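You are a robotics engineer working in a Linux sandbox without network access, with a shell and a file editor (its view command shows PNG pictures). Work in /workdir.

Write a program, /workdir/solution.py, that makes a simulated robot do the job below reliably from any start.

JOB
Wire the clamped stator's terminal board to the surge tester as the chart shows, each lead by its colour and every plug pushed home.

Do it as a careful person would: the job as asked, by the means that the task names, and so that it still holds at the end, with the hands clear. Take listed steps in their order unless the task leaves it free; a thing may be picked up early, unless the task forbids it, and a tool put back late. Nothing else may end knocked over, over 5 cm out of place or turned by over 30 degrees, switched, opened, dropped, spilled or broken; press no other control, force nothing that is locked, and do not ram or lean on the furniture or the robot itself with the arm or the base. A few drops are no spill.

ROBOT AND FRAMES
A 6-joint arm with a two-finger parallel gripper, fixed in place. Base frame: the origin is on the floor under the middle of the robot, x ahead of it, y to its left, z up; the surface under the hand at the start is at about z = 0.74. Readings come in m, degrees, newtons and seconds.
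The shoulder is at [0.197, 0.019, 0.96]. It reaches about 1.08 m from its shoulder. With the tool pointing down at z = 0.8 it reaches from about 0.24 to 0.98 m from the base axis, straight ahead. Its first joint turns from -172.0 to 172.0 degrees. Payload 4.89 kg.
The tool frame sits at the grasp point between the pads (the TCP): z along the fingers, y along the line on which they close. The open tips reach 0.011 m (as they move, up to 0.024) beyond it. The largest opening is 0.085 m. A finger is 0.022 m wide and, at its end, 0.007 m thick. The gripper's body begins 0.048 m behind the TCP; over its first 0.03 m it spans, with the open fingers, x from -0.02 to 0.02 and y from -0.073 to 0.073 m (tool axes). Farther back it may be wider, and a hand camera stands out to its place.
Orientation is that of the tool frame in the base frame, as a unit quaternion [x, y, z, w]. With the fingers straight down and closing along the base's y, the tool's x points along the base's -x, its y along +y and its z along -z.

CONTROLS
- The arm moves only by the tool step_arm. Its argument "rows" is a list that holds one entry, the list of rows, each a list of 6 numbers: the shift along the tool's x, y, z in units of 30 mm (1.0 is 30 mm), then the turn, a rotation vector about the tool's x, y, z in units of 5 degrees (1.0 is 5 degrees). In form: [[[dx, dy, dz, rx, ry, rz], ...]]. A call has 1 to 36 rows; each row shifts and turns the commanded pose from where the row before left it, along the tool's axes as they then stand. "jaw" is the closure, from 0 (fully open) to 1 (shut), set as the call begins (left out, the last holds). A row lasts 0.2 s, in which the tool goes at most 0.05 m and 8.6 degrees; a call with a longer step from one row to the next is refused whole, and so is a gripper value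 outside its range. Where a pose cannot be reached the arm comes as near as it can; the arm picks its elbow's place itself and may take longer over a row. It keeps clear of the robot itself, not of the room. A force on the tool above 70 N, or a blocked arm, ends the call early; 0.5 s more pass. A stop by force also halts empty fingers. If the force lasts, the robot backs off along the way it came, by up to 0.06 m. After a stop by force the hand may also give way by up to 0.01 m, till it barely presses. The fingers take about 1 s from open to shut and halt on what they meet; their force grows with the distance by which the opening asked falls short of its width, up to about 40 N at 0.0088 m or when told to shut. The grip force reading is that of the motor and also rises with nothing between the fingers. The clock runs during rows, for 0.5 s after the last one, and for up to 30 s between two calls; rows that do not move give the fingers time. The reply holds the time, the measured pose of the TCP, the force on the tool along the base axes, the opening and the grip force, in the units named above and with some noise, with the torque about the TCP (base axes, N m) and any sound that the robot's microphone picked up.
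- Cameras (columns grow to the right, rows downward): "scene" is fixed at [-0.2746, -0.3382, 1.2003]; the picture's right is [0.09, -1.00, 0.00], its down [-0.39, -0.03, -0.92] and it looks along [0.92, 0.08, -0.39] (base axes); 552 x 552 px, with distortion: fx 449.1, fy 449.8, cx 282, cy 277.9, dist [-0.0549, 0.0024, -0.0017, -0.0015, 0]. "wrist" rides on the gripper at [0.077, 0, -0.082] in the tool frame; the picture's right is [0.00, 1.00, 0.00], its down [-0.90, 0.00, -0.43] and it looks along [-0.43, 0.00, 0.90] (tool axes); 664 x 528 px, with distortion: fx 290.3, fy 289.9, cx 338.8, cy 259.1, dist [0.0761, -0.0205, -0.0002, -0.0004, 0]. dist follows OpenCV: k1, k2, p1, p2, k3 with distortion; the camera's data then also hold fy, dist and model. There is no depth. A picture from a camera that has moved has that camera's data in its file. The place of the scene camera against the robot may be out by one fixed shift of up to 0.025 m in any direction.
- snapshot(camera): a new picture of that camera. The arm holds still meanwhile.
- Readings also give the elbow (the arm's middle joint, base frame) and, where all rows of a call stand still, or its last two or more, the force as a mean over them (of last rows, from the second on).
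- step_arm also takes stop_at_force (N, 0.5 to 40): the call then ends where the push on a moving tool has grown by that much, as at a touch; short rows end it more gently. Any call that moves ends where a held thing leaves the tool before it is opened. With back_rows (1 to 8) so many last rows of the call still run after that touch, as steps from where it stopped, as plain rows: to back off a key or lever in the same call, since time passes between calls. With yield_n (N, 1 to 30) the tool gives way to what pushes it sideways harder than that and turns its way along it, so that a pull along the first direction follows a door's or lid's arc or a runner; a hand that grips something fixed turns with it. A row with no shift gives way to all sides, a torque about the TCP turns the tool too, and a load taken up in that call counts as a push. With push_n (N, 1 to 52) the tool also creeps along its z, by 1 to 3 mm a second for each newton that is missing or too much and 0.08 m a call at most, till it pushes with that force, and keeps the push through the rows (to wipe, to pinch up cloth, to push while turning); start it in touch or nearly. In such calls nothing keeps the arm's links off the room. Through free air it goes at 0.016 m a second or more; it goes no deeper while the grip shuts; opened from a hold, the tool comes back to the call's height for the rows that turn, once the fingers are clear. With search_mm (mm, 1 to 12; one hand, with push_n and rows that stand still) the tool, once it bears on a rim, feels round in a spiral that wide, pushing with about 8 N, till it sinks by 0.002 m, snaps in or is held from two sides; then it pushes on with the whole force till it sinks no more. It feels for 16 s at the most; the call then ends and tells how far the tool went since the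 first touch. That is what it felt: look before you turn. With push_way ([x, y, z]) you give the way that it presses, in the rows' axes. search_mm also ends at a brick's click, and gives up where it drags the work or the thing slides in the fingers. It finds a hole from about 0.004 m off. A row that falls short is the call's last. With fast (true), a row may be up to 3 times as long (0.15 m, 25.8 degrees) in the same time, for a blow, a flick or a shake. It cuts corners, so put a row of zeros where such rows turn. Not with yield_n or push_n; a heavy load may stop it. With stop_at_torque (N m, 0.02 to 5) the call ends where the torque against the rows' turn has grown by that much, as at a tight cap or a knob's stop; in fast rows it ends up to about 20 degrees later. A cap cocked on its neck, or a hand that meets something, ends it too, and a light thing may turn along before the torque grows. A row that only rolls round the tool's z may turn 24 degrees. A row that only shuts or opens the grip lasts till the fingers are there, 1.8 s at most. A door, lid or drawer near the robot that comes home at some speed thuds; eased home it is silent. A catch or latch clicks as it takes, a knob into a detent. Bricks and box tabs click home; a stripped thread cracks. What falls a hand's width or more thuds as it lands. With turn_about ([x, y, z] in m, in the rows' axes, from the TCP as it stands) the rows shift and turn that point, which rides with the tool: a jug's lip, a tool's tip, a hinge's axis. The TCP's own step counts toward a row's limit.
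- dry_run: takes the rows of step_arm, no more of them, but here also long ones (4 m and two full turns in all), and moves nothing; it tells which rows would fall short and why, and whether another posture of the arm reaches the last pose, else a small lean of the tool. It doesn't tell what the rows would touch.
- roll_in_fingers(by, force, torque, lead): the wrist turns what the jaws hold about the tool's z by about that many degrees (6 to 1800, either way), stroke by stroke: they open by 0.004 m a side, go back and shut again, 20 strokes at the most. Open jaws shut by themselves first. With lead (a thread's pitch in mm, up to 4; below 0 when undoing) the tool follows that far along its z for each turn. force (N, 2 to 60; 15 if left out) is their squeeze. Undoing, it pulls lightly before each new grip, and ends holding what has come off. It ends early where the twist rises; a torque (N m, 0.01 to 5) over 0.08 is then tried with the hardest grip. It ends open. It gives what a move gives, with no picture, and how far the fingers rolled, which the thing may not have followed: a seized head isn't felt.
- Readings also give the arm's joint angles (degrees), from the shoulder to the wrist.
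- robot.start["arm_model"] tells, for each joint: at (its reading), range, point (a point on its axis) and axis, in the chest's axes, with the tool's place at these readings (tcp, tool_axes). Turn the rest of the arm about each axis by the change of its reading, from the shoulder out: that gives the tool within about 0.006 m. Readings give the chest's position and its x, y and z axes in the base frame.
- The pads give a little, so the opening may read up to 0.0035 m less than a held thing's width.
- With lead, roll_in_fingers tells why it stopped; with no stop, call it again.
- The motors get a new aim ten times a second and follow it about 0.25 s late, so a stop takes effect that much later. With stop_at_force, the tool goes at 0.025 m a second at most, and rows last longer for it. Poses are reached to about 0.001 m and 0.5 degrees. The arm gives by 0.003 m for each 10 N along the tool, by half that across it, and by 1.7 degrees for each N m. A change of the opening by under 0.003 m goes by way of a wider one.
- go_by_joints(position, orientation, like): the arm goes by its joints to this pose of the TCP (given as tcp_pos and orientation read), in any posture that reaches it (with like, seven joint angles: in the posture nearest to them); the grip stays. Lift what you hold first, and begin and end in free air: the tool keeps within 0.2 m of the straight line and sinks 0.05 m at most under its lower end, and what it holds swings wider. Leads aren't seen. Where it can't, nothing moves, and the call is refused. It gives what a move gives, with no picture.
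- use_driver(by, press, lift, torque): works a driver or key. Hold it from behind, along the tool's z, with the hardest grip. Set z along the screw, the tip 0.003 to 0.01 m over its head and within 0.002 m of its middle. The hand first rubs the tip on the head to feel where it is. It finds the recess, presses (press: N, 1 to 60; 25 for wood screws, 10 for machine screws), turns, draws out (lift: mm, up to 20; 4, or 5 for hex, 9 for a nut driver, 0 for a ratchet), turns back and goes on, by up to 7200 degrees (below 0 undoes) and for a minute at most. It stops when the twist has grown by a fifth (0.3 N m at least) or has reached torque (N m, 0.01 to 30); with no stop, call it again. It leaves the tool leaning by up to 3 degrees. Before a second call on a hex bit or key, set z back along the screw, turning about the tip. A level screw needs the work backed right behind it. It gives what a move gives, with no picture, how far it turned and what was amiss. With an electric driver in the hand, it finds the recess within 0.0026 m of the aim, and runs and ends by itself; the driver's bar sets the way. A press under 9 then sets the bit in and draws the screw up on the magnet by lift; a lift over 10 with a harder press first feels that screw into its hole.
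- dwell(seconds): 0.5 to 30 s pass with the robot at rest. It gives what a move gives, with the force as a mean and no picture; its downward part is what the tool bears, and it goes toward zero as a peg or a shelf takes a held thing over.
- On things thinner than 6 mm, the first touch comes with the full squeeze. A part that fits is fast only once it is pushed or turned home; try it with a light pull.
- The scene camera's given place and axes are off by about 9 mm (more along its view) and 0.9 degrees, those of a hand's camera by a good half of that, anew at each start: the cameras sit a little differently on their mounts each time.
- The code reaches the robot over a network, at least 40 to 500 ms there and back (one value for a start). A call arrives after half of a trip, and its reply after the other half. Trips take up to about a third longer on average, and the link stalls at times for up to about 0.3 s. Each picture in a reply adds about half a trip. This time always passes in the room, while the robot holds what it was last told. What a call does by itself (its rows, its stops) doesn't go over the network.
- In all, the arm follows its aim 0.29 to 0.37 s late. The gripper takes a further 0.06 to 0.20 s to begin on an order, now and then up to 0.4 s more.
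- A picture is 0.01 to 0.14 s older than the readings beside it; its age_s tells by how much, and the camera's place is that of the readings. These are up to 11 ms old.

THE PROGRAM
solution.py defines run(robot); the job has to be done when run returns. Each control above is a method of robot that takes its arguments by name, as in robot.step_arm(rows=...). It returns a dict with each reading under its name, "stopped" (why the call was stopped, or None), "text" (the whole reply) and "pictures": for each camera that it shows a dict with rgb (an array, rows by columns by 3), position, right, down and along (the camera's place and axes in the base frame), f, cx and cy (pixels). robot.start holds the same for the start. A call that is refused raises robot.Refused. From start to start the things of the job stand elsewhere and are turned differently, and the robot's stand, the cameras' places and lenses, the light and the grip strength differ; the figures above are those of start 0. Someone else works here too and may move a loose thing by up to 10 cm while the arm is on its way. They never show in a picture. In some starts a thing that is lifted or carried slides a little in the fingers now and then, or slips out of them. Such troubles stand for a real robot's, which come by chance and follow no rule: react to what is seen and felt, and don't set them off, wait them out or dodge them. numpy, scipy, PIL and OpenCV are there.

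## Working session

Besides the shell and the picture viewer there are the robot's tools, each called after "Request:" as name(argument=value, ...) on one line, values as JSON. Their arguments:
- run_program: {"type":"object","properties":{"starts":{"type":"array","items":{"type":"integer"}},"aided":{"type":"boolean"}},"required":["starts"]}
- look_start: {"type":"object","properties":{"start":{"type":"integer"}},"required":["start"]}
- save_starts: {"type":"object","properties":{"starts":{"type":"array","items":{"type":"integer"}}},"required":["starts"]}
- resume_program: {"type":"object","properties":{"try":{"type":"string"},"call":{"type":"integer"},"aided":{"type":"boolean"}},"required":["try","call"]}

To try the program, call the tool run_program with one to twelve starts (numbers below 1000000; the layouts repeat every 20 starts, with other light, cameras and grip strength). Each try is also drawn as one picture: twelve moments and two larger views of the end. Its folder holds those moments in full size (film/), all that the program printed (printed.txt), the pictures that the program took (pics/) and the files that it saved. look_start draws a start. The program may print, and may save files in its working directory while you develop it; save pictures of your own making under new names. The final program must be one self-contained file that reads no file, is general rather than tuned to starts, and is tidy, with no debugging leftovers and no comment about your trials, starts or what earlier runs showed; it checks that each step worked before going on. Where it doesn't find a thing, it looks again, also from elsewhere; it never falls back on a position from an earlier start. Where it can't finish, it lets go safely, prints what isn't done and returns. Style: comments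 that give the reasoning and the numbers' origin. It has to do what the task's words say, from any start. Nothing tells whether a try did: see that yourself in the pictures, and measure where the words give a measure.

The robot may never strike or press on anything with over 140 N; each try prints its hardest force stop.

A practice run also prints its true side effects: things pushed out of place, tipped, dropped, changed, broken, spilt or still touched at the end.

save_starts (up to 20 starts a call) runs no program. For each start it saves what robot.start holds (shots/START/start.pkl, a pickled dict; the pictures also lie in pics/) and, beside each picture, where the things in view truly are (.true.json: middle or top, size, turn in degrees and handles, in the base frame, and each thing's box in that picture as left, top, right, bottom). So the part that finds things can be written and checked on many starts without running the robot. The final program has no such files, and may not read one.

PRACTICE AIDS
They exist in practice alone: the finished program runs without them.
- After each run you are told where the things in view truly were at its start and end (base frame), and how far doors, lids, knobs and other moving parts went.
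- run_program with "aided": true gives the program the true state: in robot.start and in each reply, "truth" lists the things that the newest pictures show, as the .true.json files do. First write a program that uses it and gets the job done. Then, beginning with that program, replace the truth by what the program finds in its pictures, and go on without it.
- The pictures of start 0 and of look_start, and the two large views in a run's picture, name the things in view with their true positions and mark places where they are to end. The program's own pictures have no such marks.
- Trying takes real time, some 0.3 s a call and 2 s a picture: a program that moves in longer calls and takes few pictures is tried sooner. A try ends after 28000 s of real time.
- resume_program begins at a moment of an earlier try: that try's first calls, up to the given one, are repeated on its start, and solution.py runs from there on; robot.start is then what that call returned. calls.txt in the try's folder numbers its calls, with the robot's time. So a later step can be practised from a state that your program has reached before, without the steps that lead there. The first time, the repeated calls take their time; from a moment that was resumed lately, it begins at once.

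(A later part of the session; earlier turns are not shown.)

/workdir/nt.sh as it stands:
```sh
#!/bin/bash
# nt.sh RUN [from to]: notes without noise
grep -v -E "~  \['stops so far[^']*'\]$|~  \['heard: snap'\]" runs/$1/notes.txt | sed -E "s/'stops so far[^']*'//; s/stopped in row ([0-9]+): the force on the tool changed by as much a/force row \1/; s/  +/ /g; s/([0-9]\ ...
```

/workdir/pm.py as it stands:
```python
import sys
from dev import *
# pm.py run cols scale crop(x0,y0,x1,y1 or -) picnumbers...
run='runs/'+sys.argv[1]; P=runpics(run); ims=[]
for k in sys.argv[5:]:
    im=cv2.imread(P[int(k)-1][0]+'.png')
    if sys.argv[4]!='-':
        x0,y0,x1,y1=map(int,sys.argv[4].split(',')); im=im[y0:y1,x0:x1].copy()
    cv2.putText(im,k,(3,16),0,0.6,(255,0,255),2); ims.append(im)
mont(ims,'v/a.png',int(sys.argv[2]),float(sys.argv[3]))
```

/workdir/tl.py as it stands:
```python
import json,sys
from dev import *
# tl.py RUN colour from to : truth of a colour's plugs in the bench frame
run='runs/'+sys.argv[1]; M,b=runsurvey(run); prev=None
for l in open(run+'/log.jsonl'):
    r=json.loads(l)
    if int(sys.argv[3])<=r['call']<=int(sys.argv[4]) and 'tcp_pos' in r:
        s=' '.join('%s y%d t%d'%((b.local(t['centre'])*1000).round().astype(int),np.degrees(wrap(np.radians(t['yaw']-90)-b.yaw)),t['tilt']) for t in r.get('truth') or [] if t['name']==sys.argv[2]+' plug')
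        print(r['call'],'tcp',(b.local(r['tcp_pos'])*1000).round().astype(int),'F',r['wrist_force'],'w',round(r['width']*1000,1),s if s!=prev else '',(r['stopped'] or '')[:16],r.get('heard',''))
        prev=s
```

```bash
cd /workdir && ./nt.sh 013_start18 | grep -v -E " (in|grip|near) |~ force row" | cut -c1-150
```

```text
[11 p5 t21.1] survey 39 0.129 [-0.000 0.003 0.008 -0.000 0.007 -0.004] [array([ 0.605 , -0.087 , 0.780, -0.781]), array([ 0.443 , -0.250, 0.781, -0.78
[19 p9 t47.4] seen yel 1.00 4.5, yel 1.00 2.2, gre 1.00 3.7, gre 1.00 3.4, bla 1.00 4.8, bla 1.00 4.4, []
[21 p10 t56.4] == yellow 7 connect 2 0
[21 p10 t56.4] == yellow 7 move_plug 2 0
[21 p10 t56.4] == yellow 7 connect 2 0
[21 p10 t56.4] == yellow 7 draw_cable 2 0
[21 p10 t56.4] draw 39 [-0.136 -0.168 0.002 ] [-0.014 0.209 0. ] [-0.096 -0.152 0.002 ] -1 0 0.261
[23 p11 t66.0] cable 0.933 0.002
[33 p12 t91.1] seen gre 1.00 3.4, gre 1.00 3.7, bla 1.00 4.8, bla 1.00 4.4, []
[33 p12 t91.1] == green 11 connect 2 0
[33 p12 t91.1] plan -1 40.0 -50.0 [ 0.023 -0.345 0.007]
[42 p15 t115.5] held [0.007 0. 0.036] [0.644 0. 0.764] -1.145 -0.0 0.0
[46 p15 t125.7] home [ 0.6 0. -1.125] [-1.29 2.67 17.98] 1
[52 p16 t142.0] seen gre 1.00 1.2, bla 1.00 4.8, bla 1.00 4.4, ['yel']
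[52 p16 t142.0] == green 0 connect 1 0
[52 p16 t142.0] plan -1 35.0 -40.0 [ 0. -0.383 0.007]
[61 p19 t189.0] held [0.006 0. 0.036] [0.57 0. 0.821] -2.864 -0.4 -0.6
[65 p19 t199.1] home [-0.1 -0.4 -2.741] [ 0.06 -0.1 -0.2 ] 0
[66 p19 t200.9] home [ 0. -0.3 -5.141] [ 0.05 0.13 -0.29] 0
[67 p19 t202.6] home [-0.3 -0.4 -8.341] [ 0.15 -0.29 -0.19] 0
[68 p19 t205.0] rake 0 [-0.11 -0.17 -0.03]
[72 p19 t221.7] home [ 0.1 0.3 -2.841] [-0.29 0.34 0. ] 0
[73 p19 t223.4] home [ 0. 0.2 -5.741] [ 0.03 -0.11 -0.29] 0
[74 p19 t225.2] home [ 0. 0.3 -7.941] [-0.12 -0.08 -0.17] 0
[75 p19 t227.5] rake 1 [ 0.25 -0.15 -0.35]
[79 p19 t243.3] home [-0.3 -0.3 -2.741] [-0.18 -0.28 -0.13] 0
[80 p19 t245.0] home [-0.2 -0.3 -5.741] [-0.05 -0.2 -0.08] 0
[81 p19 t246.8] home [ 0. -0.2 -7.941] [-0.09 0.04 0.27] 0
[86 p21 t254.0] held [ 0.006 -0.000 0.036] [0.57 0. 0.821] 26.356 -1.1 0.0
[93 p22 t293.0] seen gre 1.00 2.1, bla 1.00 4.8, bla 1.00 4.4, []
[95 p23 t302.0] == green 0 connect 1 1
[95 p23 t302.0] plan -1 45.0 -40.0 [ 0.003 -0.376 0.007]
[105 p26 t351.2] held [0.010 0. 0.035] [0.706 0. 0.707] -1.718 -1.0 -0.2
[109 p26 t361.4] home [ 0. -0.1 -6.758] [-0.15 0.12 -0.33] 0
[110 p26 t363.2] home [ 0.3 -0.1 -9.858] [ 0.06 -0.26 -0.14] 0
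[111 p26 t364.9] home [ 0.3 -0.2 -11.858] [ 0.04 0.09 -0.25] 0
[112 p26 t367.1] rake 0 [-0.19 -0.1 -0.13]
[116 p26 t384.0] home [ 0.3 0.4 -6.958] [-0.14 0.11 -0.43] 0
[117 p26 t385.8] home [ 0.2 0.4 -10.458] [-0.06 -0.05 -0.23] 0
[118 p26 t387.5] home [ 0.2 0.6 -12.558] [-0.21 -0.14 -0.7 ] 0
[119 p26 t389.6] rake 1 [ 0.2 -0.29 -0.16]
[123 p26 t405.6] home [ 0.2 0.1 -7.558] [-0.01 -0.22 -0.27] 0
[124 p26 t407.3] home [ 0.2 0.1 -10.558] [-0.33 0.05 -0.18] 0
[125 p26 t409.1] home [ -0.1 -0.3 -12.658] [-0.18 0.18 -0.12] 0
[130 p28 t416.5] held [ 0.010 -0.000 0.035] [0.706 0. 0.707] 40.68 -0.3 0.1
[136 p29 t453.3] seen gre 1.00 3.0, bla 1.00 4.8, bla 1.00 4.4, []
[138 p30 t463.6] == green 0 move_plug 1 2
[138 p30 t463.6] move [-0.010 -0.368 0.007] [ 0.03 -0.36 0.007] -4.392 0.016 -1 0 0.261
[150 p32 t495.6] seen gre 1.00 2.8, bla 1.00 4.8, bla 1.00 4.4, []
[152 p33 t504.6] == green 0 connect 1 3
[152 p33 t504.6] plan -1 35.0 50.0 [ 0.044 -0.362 0.007]
[161 p36 t556.1] held [ 0.005 -0. 0.036] [ 0.571 -0. 0.820] 0.0 0.0 0.2
[165 p36 t566.4] home [ 0.3 0.1 -3.184] [-0.19 -0.04 -0.34] 0
[166 p36 t568.2] home [ 0.3 0.3 -5.684] [ 0.31 -0.41 -0.16] 0
[167 p36 t569.9] home [ 0.3 0.2 -7.684] [-0.39 0.24 2.8 ] 0
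[168 p36 t572.5] rake 0 [-0.22 -0.04 -0.19]
[172 p36 t588.9] home [ 0.1 0. -3.384] [ 0.15 0.21 -0.15] 0
[173 p36 t590.7] home [ 0.2 -0.1 -6.284] [-0.19 -0.08 -0.12] 0
[174 p36 t592.4] home [ 0.2 -0.2 -7.584] [-0.3 0.02 2.94] 0
[175 p36 t595.0] rake 1 [ 0.1 -0.01 -0.15]
[179 p36 t610.8] home [ 0. -0.2 -3.084] [ 0.3 0.07 -0.11] 0
[180 p36 t612.6] home [-0.2 -0.1 -5.384] [-0.26 0.16 0.11] 0
[181 p36 t614.3] home [-0.2 -0.1 -7.484] [-0.27 0.29 2.35] 0
[186 p38 t621.5] held [0.005 0.000 0.036] [ 0.571 -0. 0.820] -20.053 0.3 0.0
[190 p38 t632.4] home [ 0. 0.2 -7.649] [ 0.06 0.27 -0.06] 0
[191 p38 t634.1] home [ 0. 0. -10.649] [ 0.16 -0.02 -0.13] 0
[192 p38 t635.9] home [ -0.1 0.4 -12.649] [0.1 0.89 1.4 ] 0
[193 p38 t638.0] rake 2 [ 0.14 -0.31 -0.07]
[198 p38 t658.5] home [-0.3 -1.3 -8.249] [ 0.1 0.09 -0.08] 0
[199 p38 t660.3] home [ 0. -0.1 -10.249] [ 0.06 -0.2 -0.41] 0
[200 p38 t662.0] home [ 0.1 -0.1 -12.349] [-0.28 0.28 0.02] 0
[201 p38 t664.1] rake 3 [0.04 0.01 0.02]
[205 p38 t675.4] home [-0.2 0.1 -8.049] [-0.19 -0.02 0.05] 0
[206 p38 t677.1] home [ -0.2 0.2 -10.049] [ 0.18 0.03 -0.44] 0
[207 p38 t678.9] home [ 0.2 -0.2 -12.549] [ 0.26 -0.11 1.38] 0
[212 p40 t686.0] held [-0.001 0. 0.039] [ 0.254 -0. 0.967 ] -34.377 -14.9 -1.6
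[218 p41 t722.3] seen gre 0.97 2.8, bla 1.00 4.8, bla 1.00 4.4, []
[220 p42 t732.4] == green 0 move_plug 1 4
[220 p42 t732.4] move [-0.019 -0.358 0.007] [-0. -0.33 0.007] -50.240 -0.016 -1 0 0.261
[229 p43 t768.5] lean 45.0 -20.0 [ 0.544 -0.505 0.240]
[235 p46 t801.2] held [ 0.009 -0. 0.035] [ 0.706 -0. 0.707] -1.718 -1.1 -0.2
[239 p46 t811.5] home [ 0. -0.1 -8.815] [0.03 0.07 0.09] 0
[240 p46 t813.2] home [ 0.1 -0.2 -10.915] [ 0.13 0.02 -0.42] 0
[241 p46 t815.0] home [ 0.1 0. -13.315] [-0.22 -0.01 -0.34] 0
[242 p46 t817.1] rake 0 [-0.07 -0.15 -0.05]
[246 p46 t831.9] home [-0.3 -0.3 -6.515] [-0.04 0.12 0.06] 0
[247 p46 t833.6] home [-0.1 -0.4 -9.815] [ 0.15 0.1 -0.19] 0
[248 p46 t835.4] home [ -0.2 -0.5 -11.715] [ 0.13 0.25 -0.32] 0
[249 p46 t837.5] rake 1 [-0.11 -0.26 -0.41]
[253 p46 t853.5] home [-0.3 -0.1 -7.615] [-0.01 -0.07 -0.44] 0
[254 p46 t855.3] home [-0.4 0. -9.715] [-0.01 0.06 -0.14] 0
[255 p46 t857.0] home [ -0.4 0. -11.815] [-0.02 -0.04 -0.07] 0
[260 p48 t864.4] held [ 0.009 -0.000 0.035] [ 0.706 -0. 0.707] 24.064 -1.7 0.2
[266 p49 t901.2] seen gre 1.00 3.3, bla 1.00 4.8, bla 1.00 4.4, []
[268 p50 t911.5] == green 0 connect 1 5
[268 p50 t911.5] == green 0 draw_cable 1 5
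[268 p50 t911.5] draw 41 [-0.028 -0.374 0.002 ] [-0.043 -0.024 0. ] [-0.028 -0.364 0.002 ] -1 0 0.261
[270 p51 t925.4] cable 0.877 0.0
[280 p52 t942.4] seen gre 1.00 3.4, bla 1.00 4.8, bla 1.00 10.4, []
[282 p53 t950.1] == green 0 connect 1 6
[282 p53 t950.1] plan 1 30.0 50.0 [-0.108 -0.341 0.007]
[294 p56 t1007.3] held [ 0.004 -0. 0.038] [ 0.499 -0. 0.866] -1.145 0.7 0.2
[298 p56 t1017.7] home [-0.7 0.2 -8.724] [ 0.14 -0.12 -0.2 ] 0
[299 p56 t1019.4] home [-0.1 -0.1 -9.624] [-0.3 0.55 2.4 ] 0
[300 p56 t1021.2] home [-0.2 0. -9.724] [-1.09 1.03 9.41] 0
[301 p56 t1023.5] rake 0 [-0.17 0.23 -0.17]
[305 p56 t1040.2] home [-0.4 0.1 -8.424] [-0.07 0.01 0.2 ] 0
[306 p56 t1042.0] home [-0.7 0.1 -9.824] [ 2.03 -0.36 3.52] 0
[307 p56 t1043.7] home [-0.7 0.1 -9.824] [-0.67 0.96 9.25] 0
[308 p56 t1046.0] rake 1 [ 0.01 0.13 -0.21]
[312 p56 t1061.7] home [-0.1 -0.2 -8.724] [ 0.01 -0.16 -0.39] 0
[313 p56 t1063.5] home [ 0. 0.2 -9.724] [-0.91 0.8 4.5 ] 0
[314 p56 t1065.2] home [-0.1 0.2 -9.724] [-1.39 1.06 9.28] 0
[319 p58 t1072.5] held [0.004 0.000 0.038] [ 0.499 -0. 0.866] -21.772 1.1 0.2
[325 p59 t1111.1] seen yel 0.97 5.1, yel 0.88 7.6, gre 1.00 4.3, bla 1.00 4.8, bla 1.00 10.4, []
[327 p60 t1121.0] == green green haul 1 7
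[327 p60 t1121.0] haul green -1 [0.005 0.27 0.022] 0.0
[334 p60 t1158.7] ~ ['heard: pop']
[341 p61 t1236.0] seen bla 1.00 4.8, bla 1.00 4.4, ['yel']
[341 p61 t1236.0] == black 9 connect 2 0
[341 p61 t1236.0] plan -1 30.0 -50.0 [ 0.099 -0.443 0.007]
[350 p64 t1260.9] held [ 0.003 -0. 0.037] [ 0.499 -0. 0.866] -2.291 0.3 -0.1
[354 p64 t1271.3] home [ 0.6 -0.1 -0.978] [-0.94 3.42 17.11] 1
[360 p65 t1286.6] seen bla 1.00 1.2, ['yel']
[360 p65 t1286.6] == black 1 connect 1 0
[360 p65 t1286.6] plan -1 30.0 -40.0 [ 0.013 -0.388 0.007]
[371 p68 t1336.5] held [0.004 0. 0.037] [0.499 0. 0.866] -1.145 -1.0 0.0
[375 p68 t1346.9] home [-0.2 0.3 -1.093] [-0.43 -0.34 11.61] 1
[376 p68 t1348.6] home [ 0. 0.4 -1.293] [-0.1 -0.8 18.82] 1
[382 p69 t1364.6] seen yel 1.00 4.0, yel 1.00 2.0, []
[384 p70 t1373.3] == yellow 7 connect 2 1
[384 p70 t1373.3] == yellow 7 move_plug 2 1
[384 p70 t1373.3] == yellow 7 connect 2 1
[384 p70 t1373.3] plan -1 45.0 -50.0 [-0.123 -0.178 0.007]
[394 p73 t1415.6] held [ 0.010 -0. 0.035] [ 0.707 -0. 0.707] -1.145 -1.0 0.1
[399 p73 t1430.1] home [ 0.1 -0.3 -1.088] [-0.64 -1.56 13.47] 1
[405 p74 t1446.1] seen yel 1.00 0.3, []
[405 p74 t1446.1] == yellow 4 connect 1 0
[405 p74 t1446.1] plan -1 45.0 -40.0 [-0.033 -0.290 0.007]
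[415 p77 t1490.2] held [0.009 0. 0.035 ] [0.709 0. 0.705] 0.573 -0.4 -0.1
[419 p77 t1502.6] home [-0.2 0.6 -1.162] [ 3.76 1.62 10.3 ] 1
[420 p77 t1504.3] home [-0.1 0.8 -1.362] [ 2.18 2.62 17.96] 1
[426 p78 t1521.3] seen red 1.00 2.6, red 1.00 8.1, blu 0.97 4.4, blu 0.79 3.1, gre 0.97 5.9, whi 1.00 4.1, whi 1.00 4.4, []
[426 p78 t1521.3] == red 3 connect 2 0
[426 p78 t1521.3] plan 1 30.0 80.0 [0.014 0.250 0.007]
[438 p81 t1569.2] held [ 0.003 -0. 0.039 ] [0.497 0. 0.867] -1.145 0.0 0.1
[442 p81 t1581.6] home [-0.7 -0.2 -7.824] [ 0.23 -0.51 2.41] 0
[443 p81 t1583.3] home [-0.6 -0.5 -9.424] [ 0.7 -0.31 4.81] 0
[444 p81 t1585.1] home [-0.6 -0.4 -9.524] [-1.55 -1.39 10.72] 0
[445 p81 t1587.4] rake 0 [-0.17 0.16 -0.25]
[449 p81 t1601.5] home [-0.8 0. -9.024] [ 0.13 -0.06 0.31] 0
[450 p81 t1603.2] home [-0.9 0. -9.424] [0.03 0.69 5.48] 0
[451 p81 t1605.0] home [-1. 0. -9.524] [-1.3 2.05 13.23] 0
[452 p81 t1607.4] rake 1 [-0.22 -0.09 -0.21]
[456 p81 t1618.4] home [-0.8 0.1 -9.224] [ 0.97 -0.88 0.77] 0
[457 p81 t1620.1] home [-0.8 0.1 -9.524] [-0.03 0.49 5.15] 0
[458 p81 t1621.9] home [-0.8 0.1 -9.624] [-0.81 1.41 13. ] 0
[463 p83 t1631.2] held [0.003 0.000 0.039 ] [0.497 0. 0.867] -1.718 -0.1 0.2
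[467 p83 t1643.5] home [-0.5 -0.1 -9.424] [ 2.35 -0.32 5.05] 0
[468 p83 t1645.2] home [-0.2 -0.3 -9.724] [-0.14 0.95 10.03] 0
[469 p83 t1647.0] home [-0.3 -0.2 -9.824] [-2.46 -0.18 17.92] 0
[470 p83 t1649.3] rake 2 [-0.11 -0.04 0.09]
[474 p83 t1666.3] home [ 0.2 -0.5 -9.324] [0.03 0.33 4.4 ] 0
[475 p83 t1668.1] home [ 0. -0.5 -9.324] [2.17 0.33 9.96] 0
[476 p83 t1669.8] home [ 0. -0.5 -9.424] [-1.63 1.92 17.95] 0
[477 p83 t1672.2] rake 3 [-0.09 0.24 -0.21]
[481 p83 t1683.2] home [ 1. -0.4 -9.524] [-0.41 0.21 5.13] 0
[482 p83 t1685.0] home [ 0.9 -0.4 -9.624] [ 1.38 0.76 11.85] 0
[483 p83 t1686.7] home [ 0.9 -0.4 -9.624] [-1.82 2.2 18.01] 0
[488 p85 t1696.0] held [0.003 0.000 0.039 ] [0.497 0. 0.867] 0.573 0.0 0.2
[492 p85 t1710.0] home [ 0.2 0. -9.624] [-0.99 0.64 9.37] 0
[493 p85 t1711.8] home [ 0.2 0.1 -9.624] [-1.72 0.9 13.88] 0
[494 p85 t1713.5] home [ 0.2 0.2 -9.724] [-2.61 1.06 20.81] 0
[495 p85 t1715.9] rake 4 [ 0.13 -0.15 -0.36]
[499 p85 t1726.9] home [-0.1 0.4 -7.524] [ 0.05 -0.09 -0.07] 0
[500 p85 t1728.7] home [-0.3 0.2 -9.724] [ 0.09 -0.04 0.49] 0
[501 p85 t1730.4] home [-0.3 0.3 -9.824] [-0.36 0.79 7.02] 0
[502 p85 t1732.8] rake 5 [ 0.15 0.17 -0.37]
[506 p85 t1743.1] home [ 0.3 0. -6.824] [ 0.02 -0.08 0.13] 0
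[507 p85 t1744.8] home [ 0.2 -0.1 -8.924] [ 0.16 0.24 -0.36] 0
[508 p85 t1746.6] home [ 0.1 -0.1 -9.524] [-0.91 0.45 4.68] 0
[513 p87 t1755.9] held [0.003 0.000 0.039 ] [0.497 0. 0.867] -0.573 -0.4 0.0
[517 p87 t1769.0] home [-0.2 -0.4 -9.024] [-0.25 0.15 -0.36] 0
[518 p87 t1770.8] home [ 0.1 -0.3 -10.624] [0.79 0.42 1.52] 0
[519 p87 t1772.5] home [ 0.4 0. -13.024] [1.79 2.8 3.12] 0
[520 p87 t1774.7] rake 6 [-0.14 0.16 -0.35]
[524 p87 t1786.8] home [ 0.2 -0.1 -6.724] [-0.15 -0.14 -0.24] 0
[525 p87 t1788.6] home [ 0.4 0. -8.924] [ 0.02 -0.02 -0.54] 0
[526 p87 t1790.3] home [ 0.3 0. -10.924] [-0.15 0.01 -0.13] 0
[527 p87 t1792.7] rake 7 [ 0.01 0.34 -0.28]
[531 p87 t1804.7] home [ 0.2 0.2 -6.624] [0. 0.16 0.08] 0
[532 p87 t1806.5] home [ 0.4 -0.1 -9.624] [-0.03 0.06 -0.36] 0
[533 p87 t1808.2] home [ 0.3 0.1 -12.024] [ 0.32 0.61 -0.43] 0
[536 p87 t1832.5] trouble the plug did not go into its socket
[542 p88 t1842.5] seen red 0.97 3.7, red 1.00 8.6, blu 0.97 10.3, blu 0.82 6.0, gre 1.00 5.7, whi 1.00 7.0, whi 1.00 4.4, []
[544 p89 t1851.4] == red 3 connect 2 1
[544 p89 t1851.4] plan 1 30.0 10.0 [0.013 0.245 0.006]
[553 p92 t1885.6] held [ 0.004 -0. 0.037] [ 0.499 -0. 0.866] -1.718 -0.3 -0.3
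[557 p92 t1897.9] home [ 0.1 0.1 -5.941] [-0.24 -0.27 -0.27] 0
[558 p92 t1899.7] home [ 0.2 0. -9.041] [-0.18 0.06 -0.23] 0
[559 p92 t1901.4] home [ 0.2 0.1 -9.341] [-0.11 -0.04 4.59] 0
[559 p92 t1901.4] end
```

```bash
cd /workdir && cat src/c_sockets.py src/e_chart.py; cat dev.py; python3 pm.py 013_start18 2 1 - 1 2 3 4
```

```text
# ---------------------------------------------------------------- sockets

ROW_PITCH, COLUMN_PITCH, RING_RADIUS = 0.052, 0.044, 0.013
# Socket places on a panel as (away from the reader, to the reader's left), in reading order.
GRID = np.array([[r * ROW_PITCH, c * COLUMN_PITCH] for r in (0.5, -0.5) for c in (1, 0, -1)])


def grid_points(panel):
    """The six sockets of a panel given as (x, y, z, yaw)."""
    away, left = heading(panel[3]), heading(panel[3] + np.pi / 2)
    return panel[:3] + GRID[:, :1] * away + GRID[:, 1:] * left


def ring_centre(view, point, reach=0.003):
    """Pixel of the middle of the socket ring near `point`, from the ring's rim, or None."""
    image = view.rgb.astype(np.float32)
    angles = np.linspace(0, 2 * np.pi, 48, endpoint=False)
    spokes = np.c_[np.cos(angles), np.sin(angles), np.zeros(48)]
    centre = np.array(point, float)
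    for span in (reach + 0.001, 0.002):
        radii = RING_RADIUS + np.arange(-span, span + 1e-9, 0.0002)
        uv = view.project(centre + spokes[:, None] * radii[None, :, None])
        if not view.inside(uv).all():
            return None
        slope = np.linalg.norm(np.gradient(cv2.GaussianBlur(sample(image, uv), (0, 0), sigmaX=1.5, sigmaY=0.01), axis=1), axis=2)
        weight = np.maximum(slope - 0.5 * slope.max(1, keepdims=True), 0) + 1e-9
        weight *= np.abs(radii[None] - radii[slope.argmax(1)][:, None]) < 0.0012
        found = (weight * radii).sum(1) / weight.sum(1)
        A = np.c_[spokes[:, :2], np.ones(48)]
        w = np.ones(48)
        for _ in range(8):
            fit = np.linalg.lstsq(A * w[:, None], found * w, rcond=None)[0]
            miss = A @ fit - found
            w = 1 / np.sqrt(1 + (miss / 0.0003) ** 2)
        centre[:2] += fit[:2]
    if np.mean(np.abs(miss) < 0.0005) < 0.75 or abs(fit[2] - RING_RADIUS) > 0.0012:
        return None
    return view.project(centre)


def calibrate(sightings, panels):
    """Fit the hand camera's mount and both panels to ring pixels (view, panel number, socket, pixel)."""
    views = list({id(s[0]): s[0] for s in sightings}.values())
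    groups = [(v, np.array([s[1] * 6 + s[2] for s in sightings if s[0] is v]),
               np.array([s[3] for s in sightings if s[0] is v])) for v in views]

    def misses(x):
        points = np.vstack([grid_points(x[6:10]), grid_points(x[10:14])])
        out = []
        for view, index, pixels in groups:
            view.set_mount(x[:6])
            out.append((view.project(points[index]) - pixels).ravel())
        # The mount is out by some 5 mm and half a degree; this only steadies what the views leave open.
        return np.concatenate(out + [x[:3] / 0.02, x[3:6] / 0.035])

    fit = least_squares(misses, np.r_[np.zeros(6), panels[0], panels[1]], loss="soft_l1", f_scale=0.5, x_scale=0.01)
    rest = misses(fit.x)[:-6]
    return fit.x[:6], [fit.x[6:10], fit.x[10:14]], float(np.sqrt(np.mean(rest ** 2)))


def disc_kernel(inner, outer, cell):
    n = int(outer / cell) + 1
    r = np.hypot(*np.mgrid[-n:n + 1, -n:n + 1]) * cell
    kernel = ((r >= inner) & (r <= outer)).astype(np.float32)
    return kernel / kernel.sum()


def find_panels(view, z, base):
    """Likely places (x, y, z, yaw) of the stator board and of the tester, best first: grids of six discs at height z."""
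    cell = 0.002
    xs, ys = np.arange(-0.7, 1.0, cell), np.arange(-1.0, 1.0, cell)
    plane = np.dstack([*np.meshgrid(xs, ys, indexing="ij"), np.full((len(xs), len(ys)), z)])
    uv = view.project(plane)
    top = np.log(sample(view.rgb.astype(np.float32), uv) + 12)
    # Colour counts double against brightness, since glare and shade change the brightness most.
    top += top - top.mean(2, keepdims=True)
    disc, around = disc_kernel(0.004, 0.010, cell), disc_kernel(0.015, 0.018, cell)
    mean = cv2.filter2D(top, -1, disc)
    spread = np.sqrt(np.maximum(cv2.filter2D(top * top, -1, disc) - mean * mean, 0).sum(2))
    response = (np.linalg.norm(mean - cv2.filter2D(top, -1, around), axis=2) - 1.5 * spread) * view.inside(uv, 8)
    peaks = (response > 0.08) & (response == cv2.dilate(response, np.ones((11, 11))))
    spots, tints = plane[peaks][:, :2], mean[peaks]
    tints -= tints.mean(1, keepdims=True)
    found = {"board": [], "tester": []}
    gaps = np.linalg.norm(spots[:, None] - spots[None], axis=2)
    for i, j in zip(*np.nonzero(np.abs(gaps / (2 * COLUMN_PITCH) - 1) < 0.07)):
        yaw = bearing(spots[i] - spots[j]) - np.pi / 2
        # The labels are printed for a reader on the robot's side of the bench.
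        if heading(yaw)[:2] @ (spots[i] - base[:2]) < 0:
            continue
        for row in (-0.5, 0.5):
            panel = np.r_[(spots[i] + spots[j]) / 2 + heading(yaw)[:2] * row * ROW_PITCH, z, yaw]
            offsets = np.linalg.norm(grid_points(panel)[:, None, :2] - spots[None], axis=2)
            hit = offsets.min(1) < 0.005
            if hit.sum() < 5:
                continue
            colours = tints[offsets.argmin(1)[hit]]
            if colours.std(0).max() > 0.45:
                found["tester"].append((hit.sum() - 100 * offsets.min(1)[hit].mean(), panel))
            elif np.median(colours[:, 0] - colours[:, 2]) > 0.4:   # six brass rings
                found["board"].append((hit.sum() - 100 * offsets.min(1)[hit].mean(), panel))
    return [[panel for _, panel in sorted(found[k], key=lambda f: -f[0])] for k in ("board", "tester")]


def side_by_side(boards, testers):
    """The first board and tester that face the same way within a lead's span of each other, or None."""
    for board in boards:
        for tester in testers:
            apart = board[:3] - tester[:3]
            if abs(wrap(board[3] - tester[3])) < 0.2 and abs(apart @ heading(board[3])) < 0.04 and 0.14 < np.linalg.norm(apart) < 0.3:
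                return [board, tester]
    return None

# ---------------------------------------------------------------- colours and the chart

COLOURS = ("red", "yellow", "blue", "green", "white", "black")


def ramp(x, low, high):
    return np.clip((x - low) / (high - low), 0, 1)


def likeness(rgb, ground):
    """How much each pixel looks like each lead's colour (0 to 1, last axis in the order of COLOURS).

    The four hues go by their excess over the other channels, which shade hardly changes; each ramp begins
    above what the bench's greys, the blue housing and the cream board give.  White and black go by
    brightness against `ground`."""
    r, g, b = np.moveaxis(np.asarray(rgb, np.float32), -1, 0)
    top = np.maximum(np.maximum(r, g), b) + 8
    plain = ramp((top - 8 - np.minimum(np.minimum(r, g), b)) / (top + 25), 0.26, 0.16)
    light = (r + g + b) / 3 / ground
    return np.stack([ramp((r - np.maximum(g, b)) / top, 0.15, 0.5),
                     ramp((np.minimum(r, g) - b) / top, 0.17, 0.48),
                     ramp((b - np.maximum(r, g)) / top, 0.2, 0.4),
                     ramp((g - np.maximum(r, b)) / top, 0.08, 0.3),
                     ramp(light, 1.08, 1.3) * plain,
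                     ramp(light, 0.72, 0.52) * plain], -1)


def name_colours(six):
    """One colour name for each of six patches that show the six colours, and the worst patch's likeness."""
    six = np.asarray(six, float)
    like = likeness(six, 0.62 * six.mean(1).max())
    index = linear_sum_assignment(-like)[1]
    return [COLOURS[i] for i in index], like[np.arange(6), index].min()


def read_chart(view, bench):
    """The colours of the chart's left and right group of six discs, each in reading order, or None."""
    smooth = cv2.GaussianBlur(view.rgb.astype(np.float32), (0, 0), 1.0)
    slope = np.linalg.norm(np.concatenate(np.gradient(smooth, axis=(0, 1)), -1), axis=-1)
    # The card stands behind the units and leans back; a rough plane is enough to tell rows, columns and roundness.
    foot, rise = bench.at(0.26, 0), unit(UP + 0.5 * bench.away)
    normal = np.cross(bench.left, rise)
    discs = []
    for limit in (6, 9, 4, 13):
        count, labels, stats, _ = cv2.connectedComponentsWithStats((slope < limit).astype(np.uint8), connectivity=4)
        for k in np.flatnonzero((stats[:, 4] > 120) & (stats[:, 4] < 4000)):
            pixels = np.argwhere(labels == k)[:, ::-1]
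            rays = view.rays(pixels)
            on_card = view.pos + rays * ((foot - view.pos) @ normal / (rays @ normal))[:, None] - foot
            flat = np.c_[on_card @ -bench.left, on_card @ rise]
            across = 4 * np.sqrt(np.linalg.eigvalsh(np.cov(flat.T)))
            filled = len(pixels) / (4 * np.pi * np.sqrt(np.linalg.det(np.cov(pixels.T))) + 1e-9)
            middle = flat.mean(0)
            if (filled > 0.975 and across[0] > max(0.025, 0.7 * across[1]) and across[1] < 0.07 and middle[1] > 0.03
                    and all(np.linalg.norm(middle - d[0]) > 0.02 for d in discs)):
                discs.append((middle, np.median(view.rgb[labels == k], axis=0)))
        if len(discs) >= 12:
            break
    if len(discs) != 12:
        return None
    discs.sort(key=lambda d: d[0][0])
    groups = []
    for group in (discs[:6], discs[6:]):
        group.sort(key=lambda d: -d[0][1])
        names, worst = name_colours([d[1] for row in (group[:3], group[3:]) for d in sorted(row, key=lambda d: d[0][0])])
        if worst < 0.4:
            return None
        groups.append(names)
    return groups
import json,glob,os,sys
for f in sorted(glob.glob('/workdir/src/[a-y]_*.py')): exec(compile(open(f).read(),f,'exec'))
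np.set_printoptions(precision=4,suppress=True,linewidth=200)
def loadpic(stem):
    d=json.load(open(stem+'.json')); d['rgb']=cv2.imread(stem+'.png')[:,:,::-1].copy(); return d
def save(name,rgb,scale=1):
    if scale!=1: rgb=cv2.resize(rgb,None,fx=scale,fy=scale,interpolation=cv2.INTER_CUBIC)
    cv2.imwrite(name,rgb[:,:,::-1] if rgb.ndim==3 else rgb)
from mont import mont
import re
def runpics(run):
    """list of (stem, truth, last reading) for each snapshot of a run"""
    stems=[f[:-4] for f in sorted(glob.glob(run+'/pics/*.png')) if '/000_' not in f]
    out=[];last=None;rd=None
    for l in open(run+'/log.jsonl'):
        r=json.loads(l)
        if r.get('truth') is not None: last=r['truth']
        if 'tcp_pos' in r: rd=r
        if r['name']=='snapshot' and len(out)<len(stems): out.append((stems[len(out)],last,rd))
    return out
def notes(run):
    return open(run+('/notes.txt' if os.path.exists(run+'/notes.txt') else '/printed.txt')).read()
def note(*a): pass
def runsurvey(run):
    t=notes(run)
    l=[l for l in t.split('\n') if ' survey ' in l][0]
    g=re.findall(r'\[([^\[\]]*)\]',l)
    f=lambda s:np.array(s.replace(',',' ').split(),float)
    return f(g[1]),Bench([f(g[2]),f(g[3])])
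def getview(item,M):
    stem,T,rd=item
    v=View(loadpic(stem),M)
    v.tool=(np.array(rd['tcp_pos']),Rot.from_quat(rd['orientation']).as_matrix())
    v.hand=hand_in_picture(v,v.tool,rd['width']); return v
def trueplugs(T):
    return [(t['name'].split()[0],np.array(t['centre']),t['yaw'],t['tilt']) for t in (T or []) if t['name'].endswith('plug')]
def drawplug(im,v,p,col=(255,0,255),k=1):
    for q in v.project(outline(p.face,p.way,v.pos)[0]):
        cv2.circle(im,tuple(((q+0.5)*k-0.5).round().astype(int)),1,col,-1)
```

View /workdir/v/a.png

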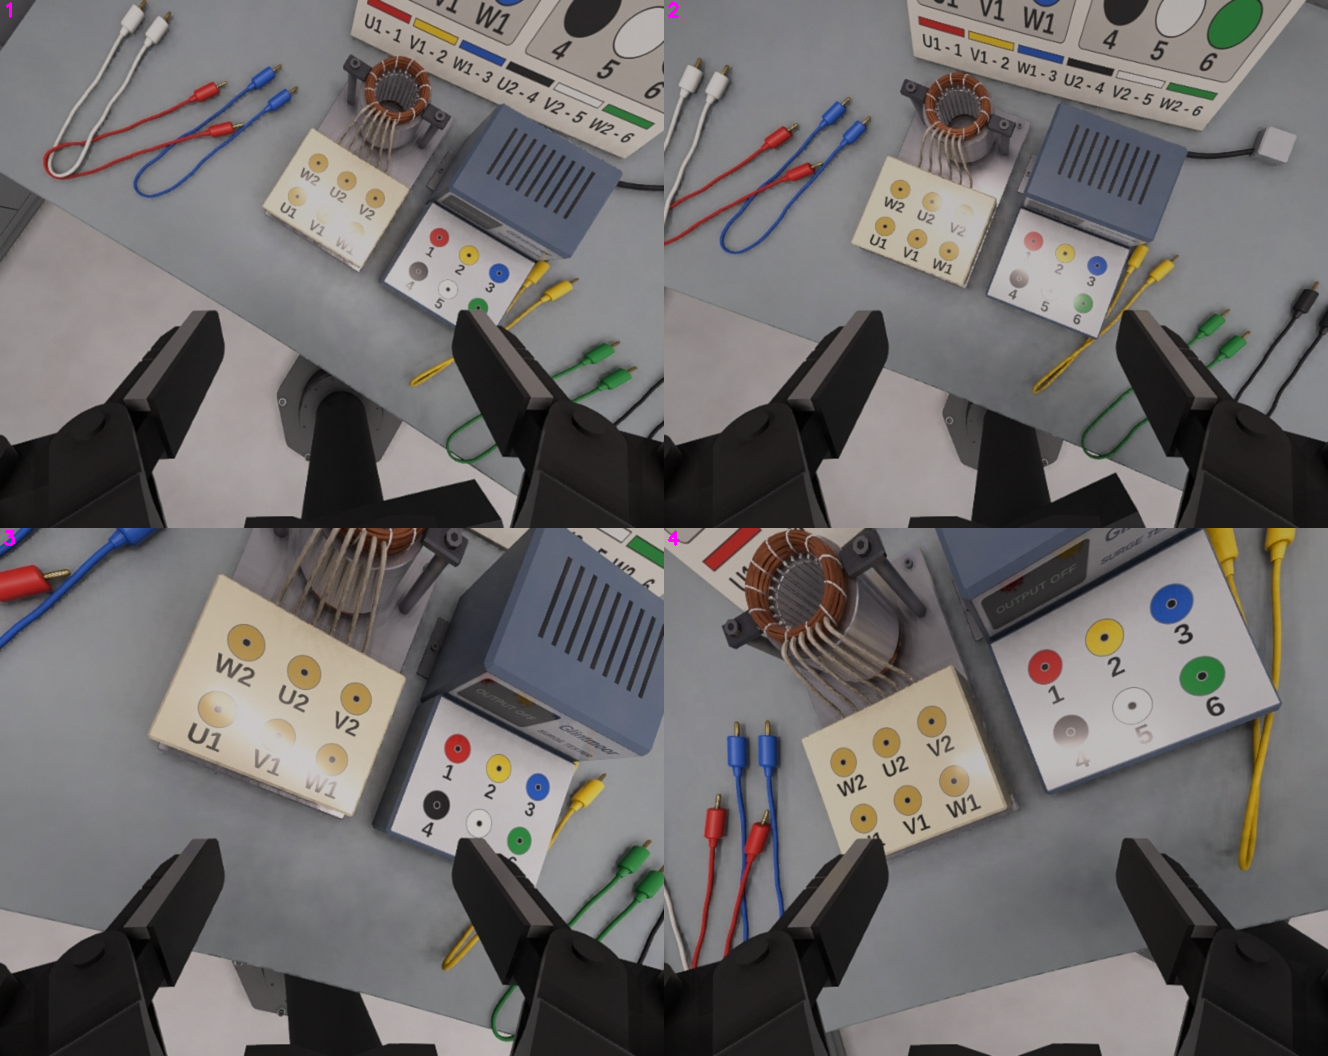

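```bash
cd /workdir && python3 tl.py 013_start16 black 100 182 | cut -c1-170 | awk 'NF>14 || NR%6==0'; python3 pm.py 013_start16 3 0.75 - 30 31 35 36 37 38 39 46 47
```

```text
100 tcp [ -72 -330  250] F [-0.5, -0.1, 0.6] w 85.1 [ 222 -372    8] y149 t90 [ 205 -406    8] y150 t90  
106 tcp [  73 -333   24] F [-0.5, 0.4, 0.7] w 15.3 [ 222 -372    8] y149 t90 [ 203 -406    8] y148 t90  
107 tcp [-113 -153  214] F [0.4, 0.2, 0.0] w 15.3 [   7 -282   11] y-33 t70 [ -76 -207   78] y-52 t32  
108 tcp [ 17 148 215] F [0.4, 0.4, -0.4] w 15.3 [   4 -237    8] y-35 t90 [-78 -21   7] y38 t90  
110 tcp [ -4 147 200] F [0.3, 0.5, -0.2] w 15.3 [   4 -237    8] y-37 t90 [-78 -21   7] y38 t90  
113 tcp [ 17 148 102] F [0.1, 0.4, -0.2] w 15.3 [   4 -236    8] y-37 t90 [-78 -21   7] y38 t90  
114 tcp [ 17 149  94] F [0.2, 0.1, 0.7] w 15.3  stopped in row 6 
115 tcp [ 17 147  85] F [-3.8, -1.2, 2.5] w 15.0 [   4 -237    8] y-37 t90 [-78 -21   7] y38 t90  
121 tcp [ -70 -332  249] F [0.0, -0.1, -0.4] w 85.2   
130 tcp [  -3 -231   27] F [-0.4, 0.1, 0.4] w 15.0 [   4 -237    7] y-37 t90 [-78 -21   7] y38 t90  
131 tcp [ -34 -267   36] F [0.0, -0.5, -0.6] w 14.9 [ -27 -271   16] y-30 t90 [-79 -23  10] y35 t99  
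132 tcp [ -34 -267   28] F [0.7, 0.0, 0.7] w 14.9 [ -27 -272    8] y-30 t90 [-79 -22   9] y35 t97 stopped in row 5 
133 tcp [ -34 -267   28] F [1.0, 0.4, 1.1] w 17.7 [ -29 -272    8] y-39 t90 [-79 -22  10] y35 t98  
134 tcp [ -46 -259   23] F [-0.3, -0.5, 0.1] w 17.7 [ -31 -273    7] y131 t90 [-78 -22  10] y35 t98  
136 tcp [ -46 -259   23] F [0.0, 0.3, 1.0] w 14.9 [ -29 -272    8] y141 t89 [-78 -22  10] y36 t98  
137 tcp [-37 -37 213] F [-0.3, 0.2, -1.0] w 14.9 [-27 -49 192] y-127 t2 [-80 -14   8] y75 t90  
139 tcp [-57 -37 199] F [0.5, 0.3, -0.6] w 14.9 [-46 -49 178] y-127 t2 [-81 -14   8] y75 t90  
141 tcp [-37 -38 199] F [-0.2, -0.4, -1.3] w 14.9 [-27 -48 176] y-127 t6 [-80 -14   8] y78 t90  
142 tcp [-34 -38  99] F [-0.1, 0.0, 0.0] w 14.9 [-26 -48  77] y-127 t6 [-76  -7   8] y-77 t90  
143 tcp [-34 -38  92] F [-0.3, -0.4, 2.2] w 14.9 [-25 -49  69] y-127 t6 [-77  -7   8] y-77 t90 stopped in row 6 
144 tcp [-37 -38  92] F [-0.8, 0.5, 1.5] w 14.9 [-29 -48  69] y-127 t6 [-77  -7   8] y-77 t90 stopped in row 7 
145 tcp [-36 -35  92] F [-0.2, 1.3, 2.0] w 14.9 [-27 -45  69] y-127 t6 [-77  -7   8] y-77 t90 stopped in row 7 
146 tcp [-34 -38  92] F [0.4, -0.2, 2.1] w 14.9 [-25 -49  69] y-127 t6 [-77  -7   8] y-77 t90 stopped in row 8 
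147 tcp [-36 -36  92] F [0.6, -0.2, 1.1] w 14.9 [-27 -46  69] y-127 t6 [-77  -7   8] y-77 t90 stopped in row 7 
148 tcp [-35 -39  91] F [0.5, -0.2, -0.2] w 14.9 [-27 -50  69] y-127 t6 [-77  -7   8] y-77 t90 stopped in row 8 
149 tcp [-33 -40  86] F [0.2, 0.0, -0.5] w 14.9 [-24 -51  63] y-127 t6 [-77  -7   8] y-77 t90 stopped in row 1 
150 tcp [-34 -39  76] F [1.3, 2.8, 13.6] w 14.9 [-25 -50  54] y-127 t4 [-77  -7   8] y-77 t90  snap
151 tcp [-34 -39  76] F [0.5, 0.0, 0.1] w 14.9   
152 tcp [-34 -39  76] F [-0.6, 1.4, 0.2] w 24.0 [-26 -49  54] y-126 t1 [-77  -7   8] y-77 t90  
159 tcp [-217 -121  251] F [-0.3, -0.3, 0.3] w 84.9 [-77  -7   8] y-77 t90  
161 tcp [-160 -377  261] F [0.1, -0.3, 0.9] w 84.9 [-26 -49  54] y-126 t1 [-77  -7   8] y-77 t90  
168 tcp [  26 -216  168] F [0.8, 0.5, -0.1] w 84.9   
175 tcp [-222  448  247] F [0.2, 0.6, 0.6] w 84.9 [-77  -7   8] y-77 t90  
179 tcp [-170 -198  192] F [0.3, 0.1, -0.1] w 84.9 [-26 -49  54] y-126 t1 [-77  -7   8] y-77 t90  
```

View /workdir/v/a.png

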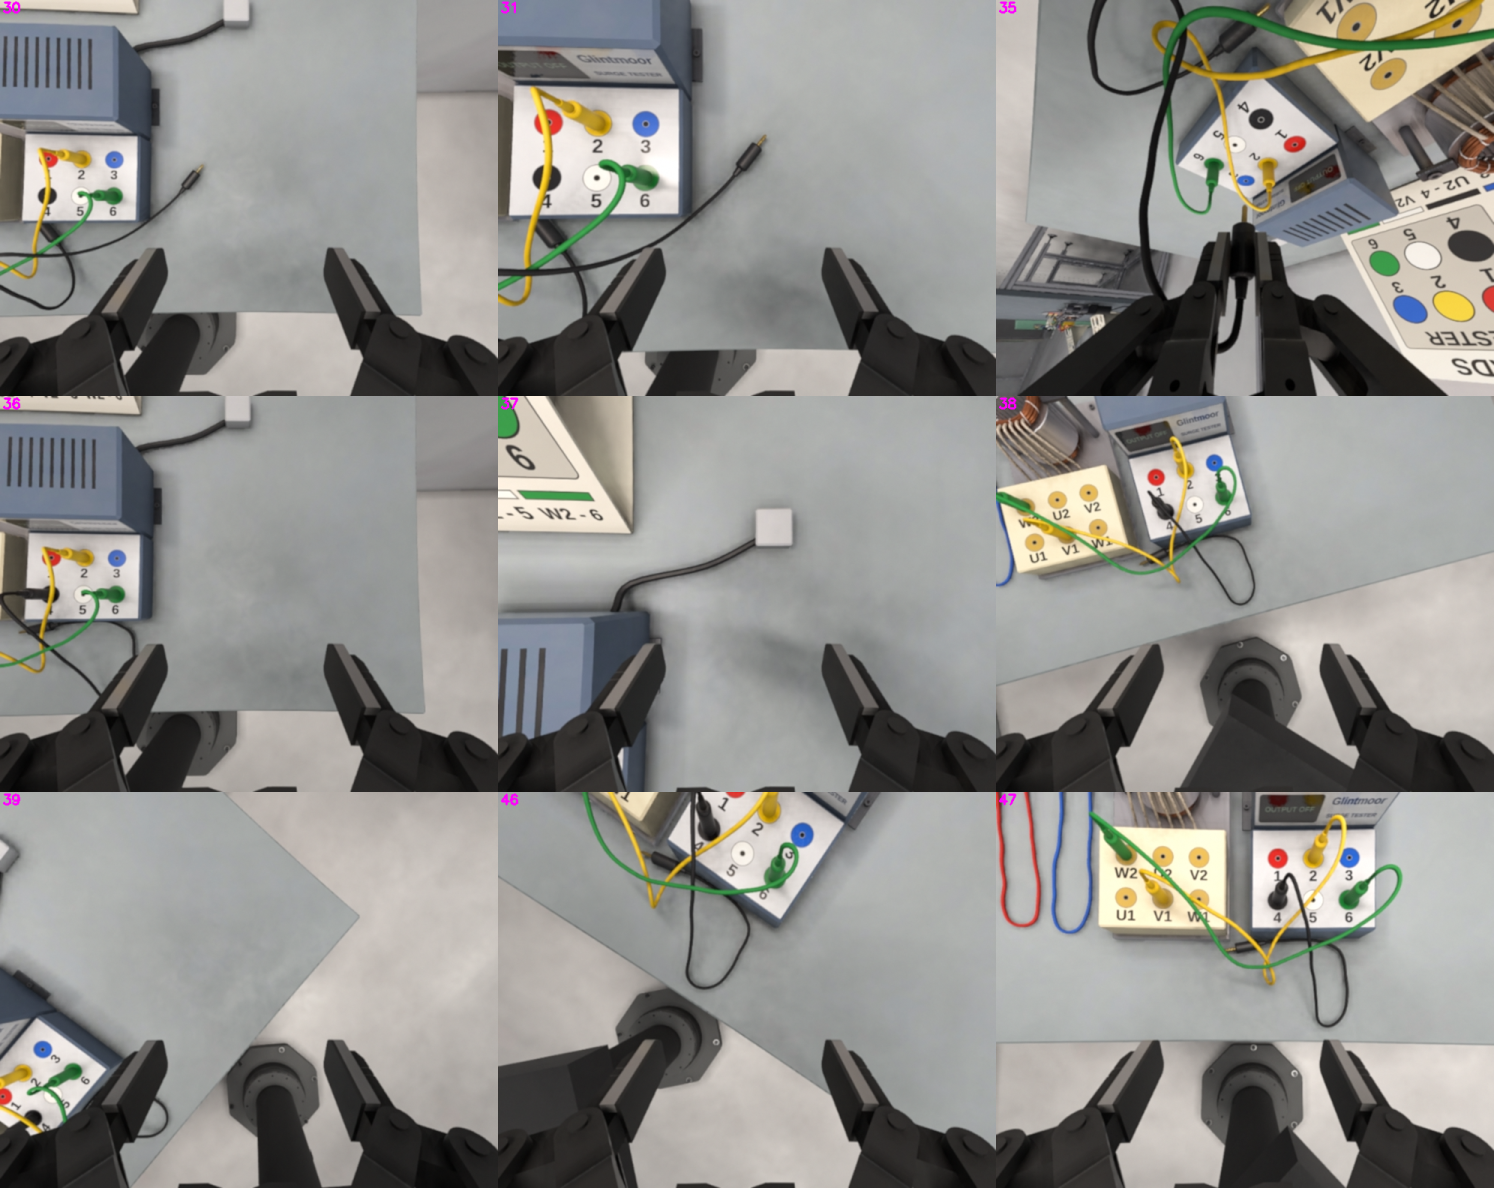

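```bash
cd /workdir && python3 tl.py 013_start16 black 204 362 | cut -c1-170 | awk 'NF>14 || NR%8==0'; python3 pm.py 013_start16 3 0.75 - 59 63 66 67 68 71 90 91 104
```

```text
204 tcp [-184  -10  198] F [-0.5, -0.3, 0.2] w 84.9 [-26 -49  54] y-126 t1 [-77  -7   8] y-77 t90  
208 tcp [-48 -49  86] F [-0.1, 0.7, -0.1] w 23.8 [-26 -48  54] y-126 t1 [-78  -8   8] y-77 t90  
210 tcp [-42 -48  74] F [-0.4, 0.4, 0.2] w 14.9 [-26 -48  54] y-127 t1 [-77  -7   8] y-77 t90  
211 tcp [-42 -49 104] F [-0.4, 0.8, -0.2] w 14.9 [-26 -49  84] y-127 t1 [-76  -6   8] y-77 t90  pop
212 tcp [ 61 294 560] F [-1.1, -0.3, -0.2] w 14.9 [ 86 296 555] y-34 t83 [ 54 256 144] y7 t5  
213 tcp [  7 269  54] F [-0.2, -0.1, -0.2] w 14.9 [ 28 269  39] y-1 t91 [-44 263  11] y76 t74  
214 tcp [  6 270  25] F [-0.1, 0.3, 0.3] w 14.9 [ 27 271  10] y-1 t91 [-61 267   8] y85 t90  
215 tcp [  6 270  25] F [0.4, -0.4, 0.4] w 24.2 [ 28 264   9] y-21 t82 [-61 267   8] y85 t90  
216 tcp [  5 270  74] F [0.0, 0.3, -1.0] w 24.2 [ -3 265  25] y-20 t32 [-59 267   8] y85 t90  
217 tcp [-71 328 250] F [0.6, 0.1, -0.4] w 85.2 [-66 299   9] y-53 t83 [-83 272   8] y-82 t90  thud
222 tcp [-112  127  388] F [0.1, -0.1, 0.7] w 84.6   
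226 tcp [182 202  39] F [0.0, 0.2, -0.7] w 24.2 [-83 272   8] y-82 t90  
230 tcp [126 239  28] F [0.3, 0.0, 0.4] w 14.5  stopped in row 5 
231 tcp [126 239  28] F [-0.1, 0.4, -0.8] w 24.1   
235 tcp [-171  290  141] F [0.8, -0.1, -0.5] w 85.2 [-66 299   9] y-53 t83 [-83 272   8] y-82 t90  
242 tcp [-80 251  26] F [-0.6, -0.1, -0.6] w 23.9   
243 tcp [-81 252  26] F [0.2, -1.0, -0.7] w 14.9 [-66 300   9] y-49 t83 [-83 272   8] y-82 t90  
244 tcp [ 22  75 161] F [0.1, 0.0, -0.8] w 14.9 [-10  99 100] y52 t30 [ 28  93 141] y37 t0  
246 tcp [  1  74 146] F [0.4, 0.6, 0.1] w 14.9 [ -6 100  84] y46 t47 [  7  92 127] y37 t0  
248 tcp [ 20  75 147] F [0.5, -0.9, -0.8] w 14.9 [  4 101  81] y47 t39 [ 26  92 127] y37 t0  
249 tcp [20 75 96] F [0.2, -1.1, 0.3] w 14.9 [ 3 99 60] y39 t48 [26 92 77] y37 t0  
250 tcp [19 76 79] F [-1.2, 0.5, 4.1] w 14.9 [ 4 99 55] y39 t60 [25 93 59] y37 t1  
251 tcp [19 75 72] F [-0.6, 4.8, 18.6] w 14.9 [ 4 99 53] y41 t65 [25 93 53] y37 t1  snap
252 tcp [20 75 72] F [-0.8, 6.0, 0.7] w 14.9 [ 4 99 53] y41 t65 [25 93 53] y37 t2  
253 tcp [20 75 72] F [-0.2, -0.2, 0.9] w 23.4 [  1 102  53] y54 t65 [25 93 53] y37 t1  
254 tcp [  5  34 114] F [0.1, -0.1, -0.2] w 23.8 [  1 100  54] y45 t64 [25 93 53] y37 t1  
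262 tcp [-221  150  249] F [-0.8, 0.3, 0.0] w 84.7   
272 tcp [ 157 -275  140] F [0.0, -0.1, 0.5] w 84.7 [25 93 53] y37 t1  
278 tcp [-197  483  180] F [0.5, 0.4, -0.1] w 84.7 [  1 100  54] y45 t64 [25 93 53] y37 t1  
280 tcp [-186  209  184] F [-0.5, 0.0, -0.4] w 84.7 [25 93 53] y37 t1  
282 tcp [-22  85 185] F [0.1, -0.4, 0.2] w 24.1 [  1 100  54] y45 t64 [25 93 53] y37 t1  
284 tcp [ 6 90 86] F [0.0, -0.8, 1.3] w 24.1 [ 19 116  48] y35 t90 [25 93 53] y37 t1  
285 tcp [ 8 91 81] F [-0.8, -0.3, 1.0] w 24.1 [ 19 116  47] y34 t90 [25 93 53] y37 t1 stopped in row 5 
286 tcp [  8  92 131] F [0.2, -0.2, 0.2] w 24.1 [ 21 117  47] y40 t90 [25 93 53] y37 t1  
288 tcp [-70 330 250] F [0.3, 0.7, 0.9] w 85.0   
300 tcp [  18 -207  180] F [0.0, -0.8, -0.7] w 85.0 [25 93 53] y37 t1  
302 tcp [  58 -223  142] F [0.5, -0.8, 0.2] w 85.0   
314 tcp [-198  485  182] F [-0.3, -0.1, -0.2] w 85.0 [ 21 117  47] y40 t90 [25 93 53] y37 t1  
316 tcp [-184  207  183] F [0.0, 1.6, -0.2] w 85.0 [25 93 53] y37 t1  
318 tcp [-171  -97  199] F [0.5, -0.5, -0.1] w 85.0 [ 21 117  47] y40 t90 [25 93 53] y37 t1  
325 tcp [ 156 -274  142] F [0.0, -0.2, -0.5] w 85.0 [25 93 53] y37 t1  
329 tcp [  12 -210  180] F [-1.1, -1.0, 0.5] w 85.0   
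339 tcp [-69 331 250] F [0.1, -1.4, 0.4] w 85.0 [ 21 117  47] y40 t90 [25 93 53] y37 t1  
341 tcp [-222  448  250] F [-0.5, -0.1, -0.4] w 85.0   
345 tcp [ -54 -337  183] F [-0.4, 0.2, 0.3] w 85.0 [25 93 53] y37 t1  
353 tcp [12 90 77] F [-2.1, -0.4, 2.9] w 15.7 [25 93 53] y37 t2  
354 tcp [ 11  90 105] F [-0.3, 0.0, -0.1] w 15.3 [27 94 78] y48 t8  pop
355 tcp [ 71 330 558] F [0.4, 0.2, -0.4] w 15.5 [102 333 549] y132 t71  
356 tcp [  6 271  51] F [0.2, 0.0, 0.9] w 15.5 [ 33 268  35] y167 t94  
357 tcp [  6 270  41] F [-0.3, -0.4, 2.1] w 15.5 [ 34 268  25] y167 t94 stopped in row 5 
358 tcp [  5 271  41] F [0.6, -0.2, -0.7] w 24.5 [ 35 266  19] y175 t76  
359 tcp [  6 271  91] F [0.2, 0.3, -0.8] w 24.5 [ 42 256   8] y179 t87  
362 tcp [ 48 242 140] F [0.2, -0.5, -0.4] w 84.9 [ 18 271   9] y-145 t83 [ 42 256   8] y179 t87  
```

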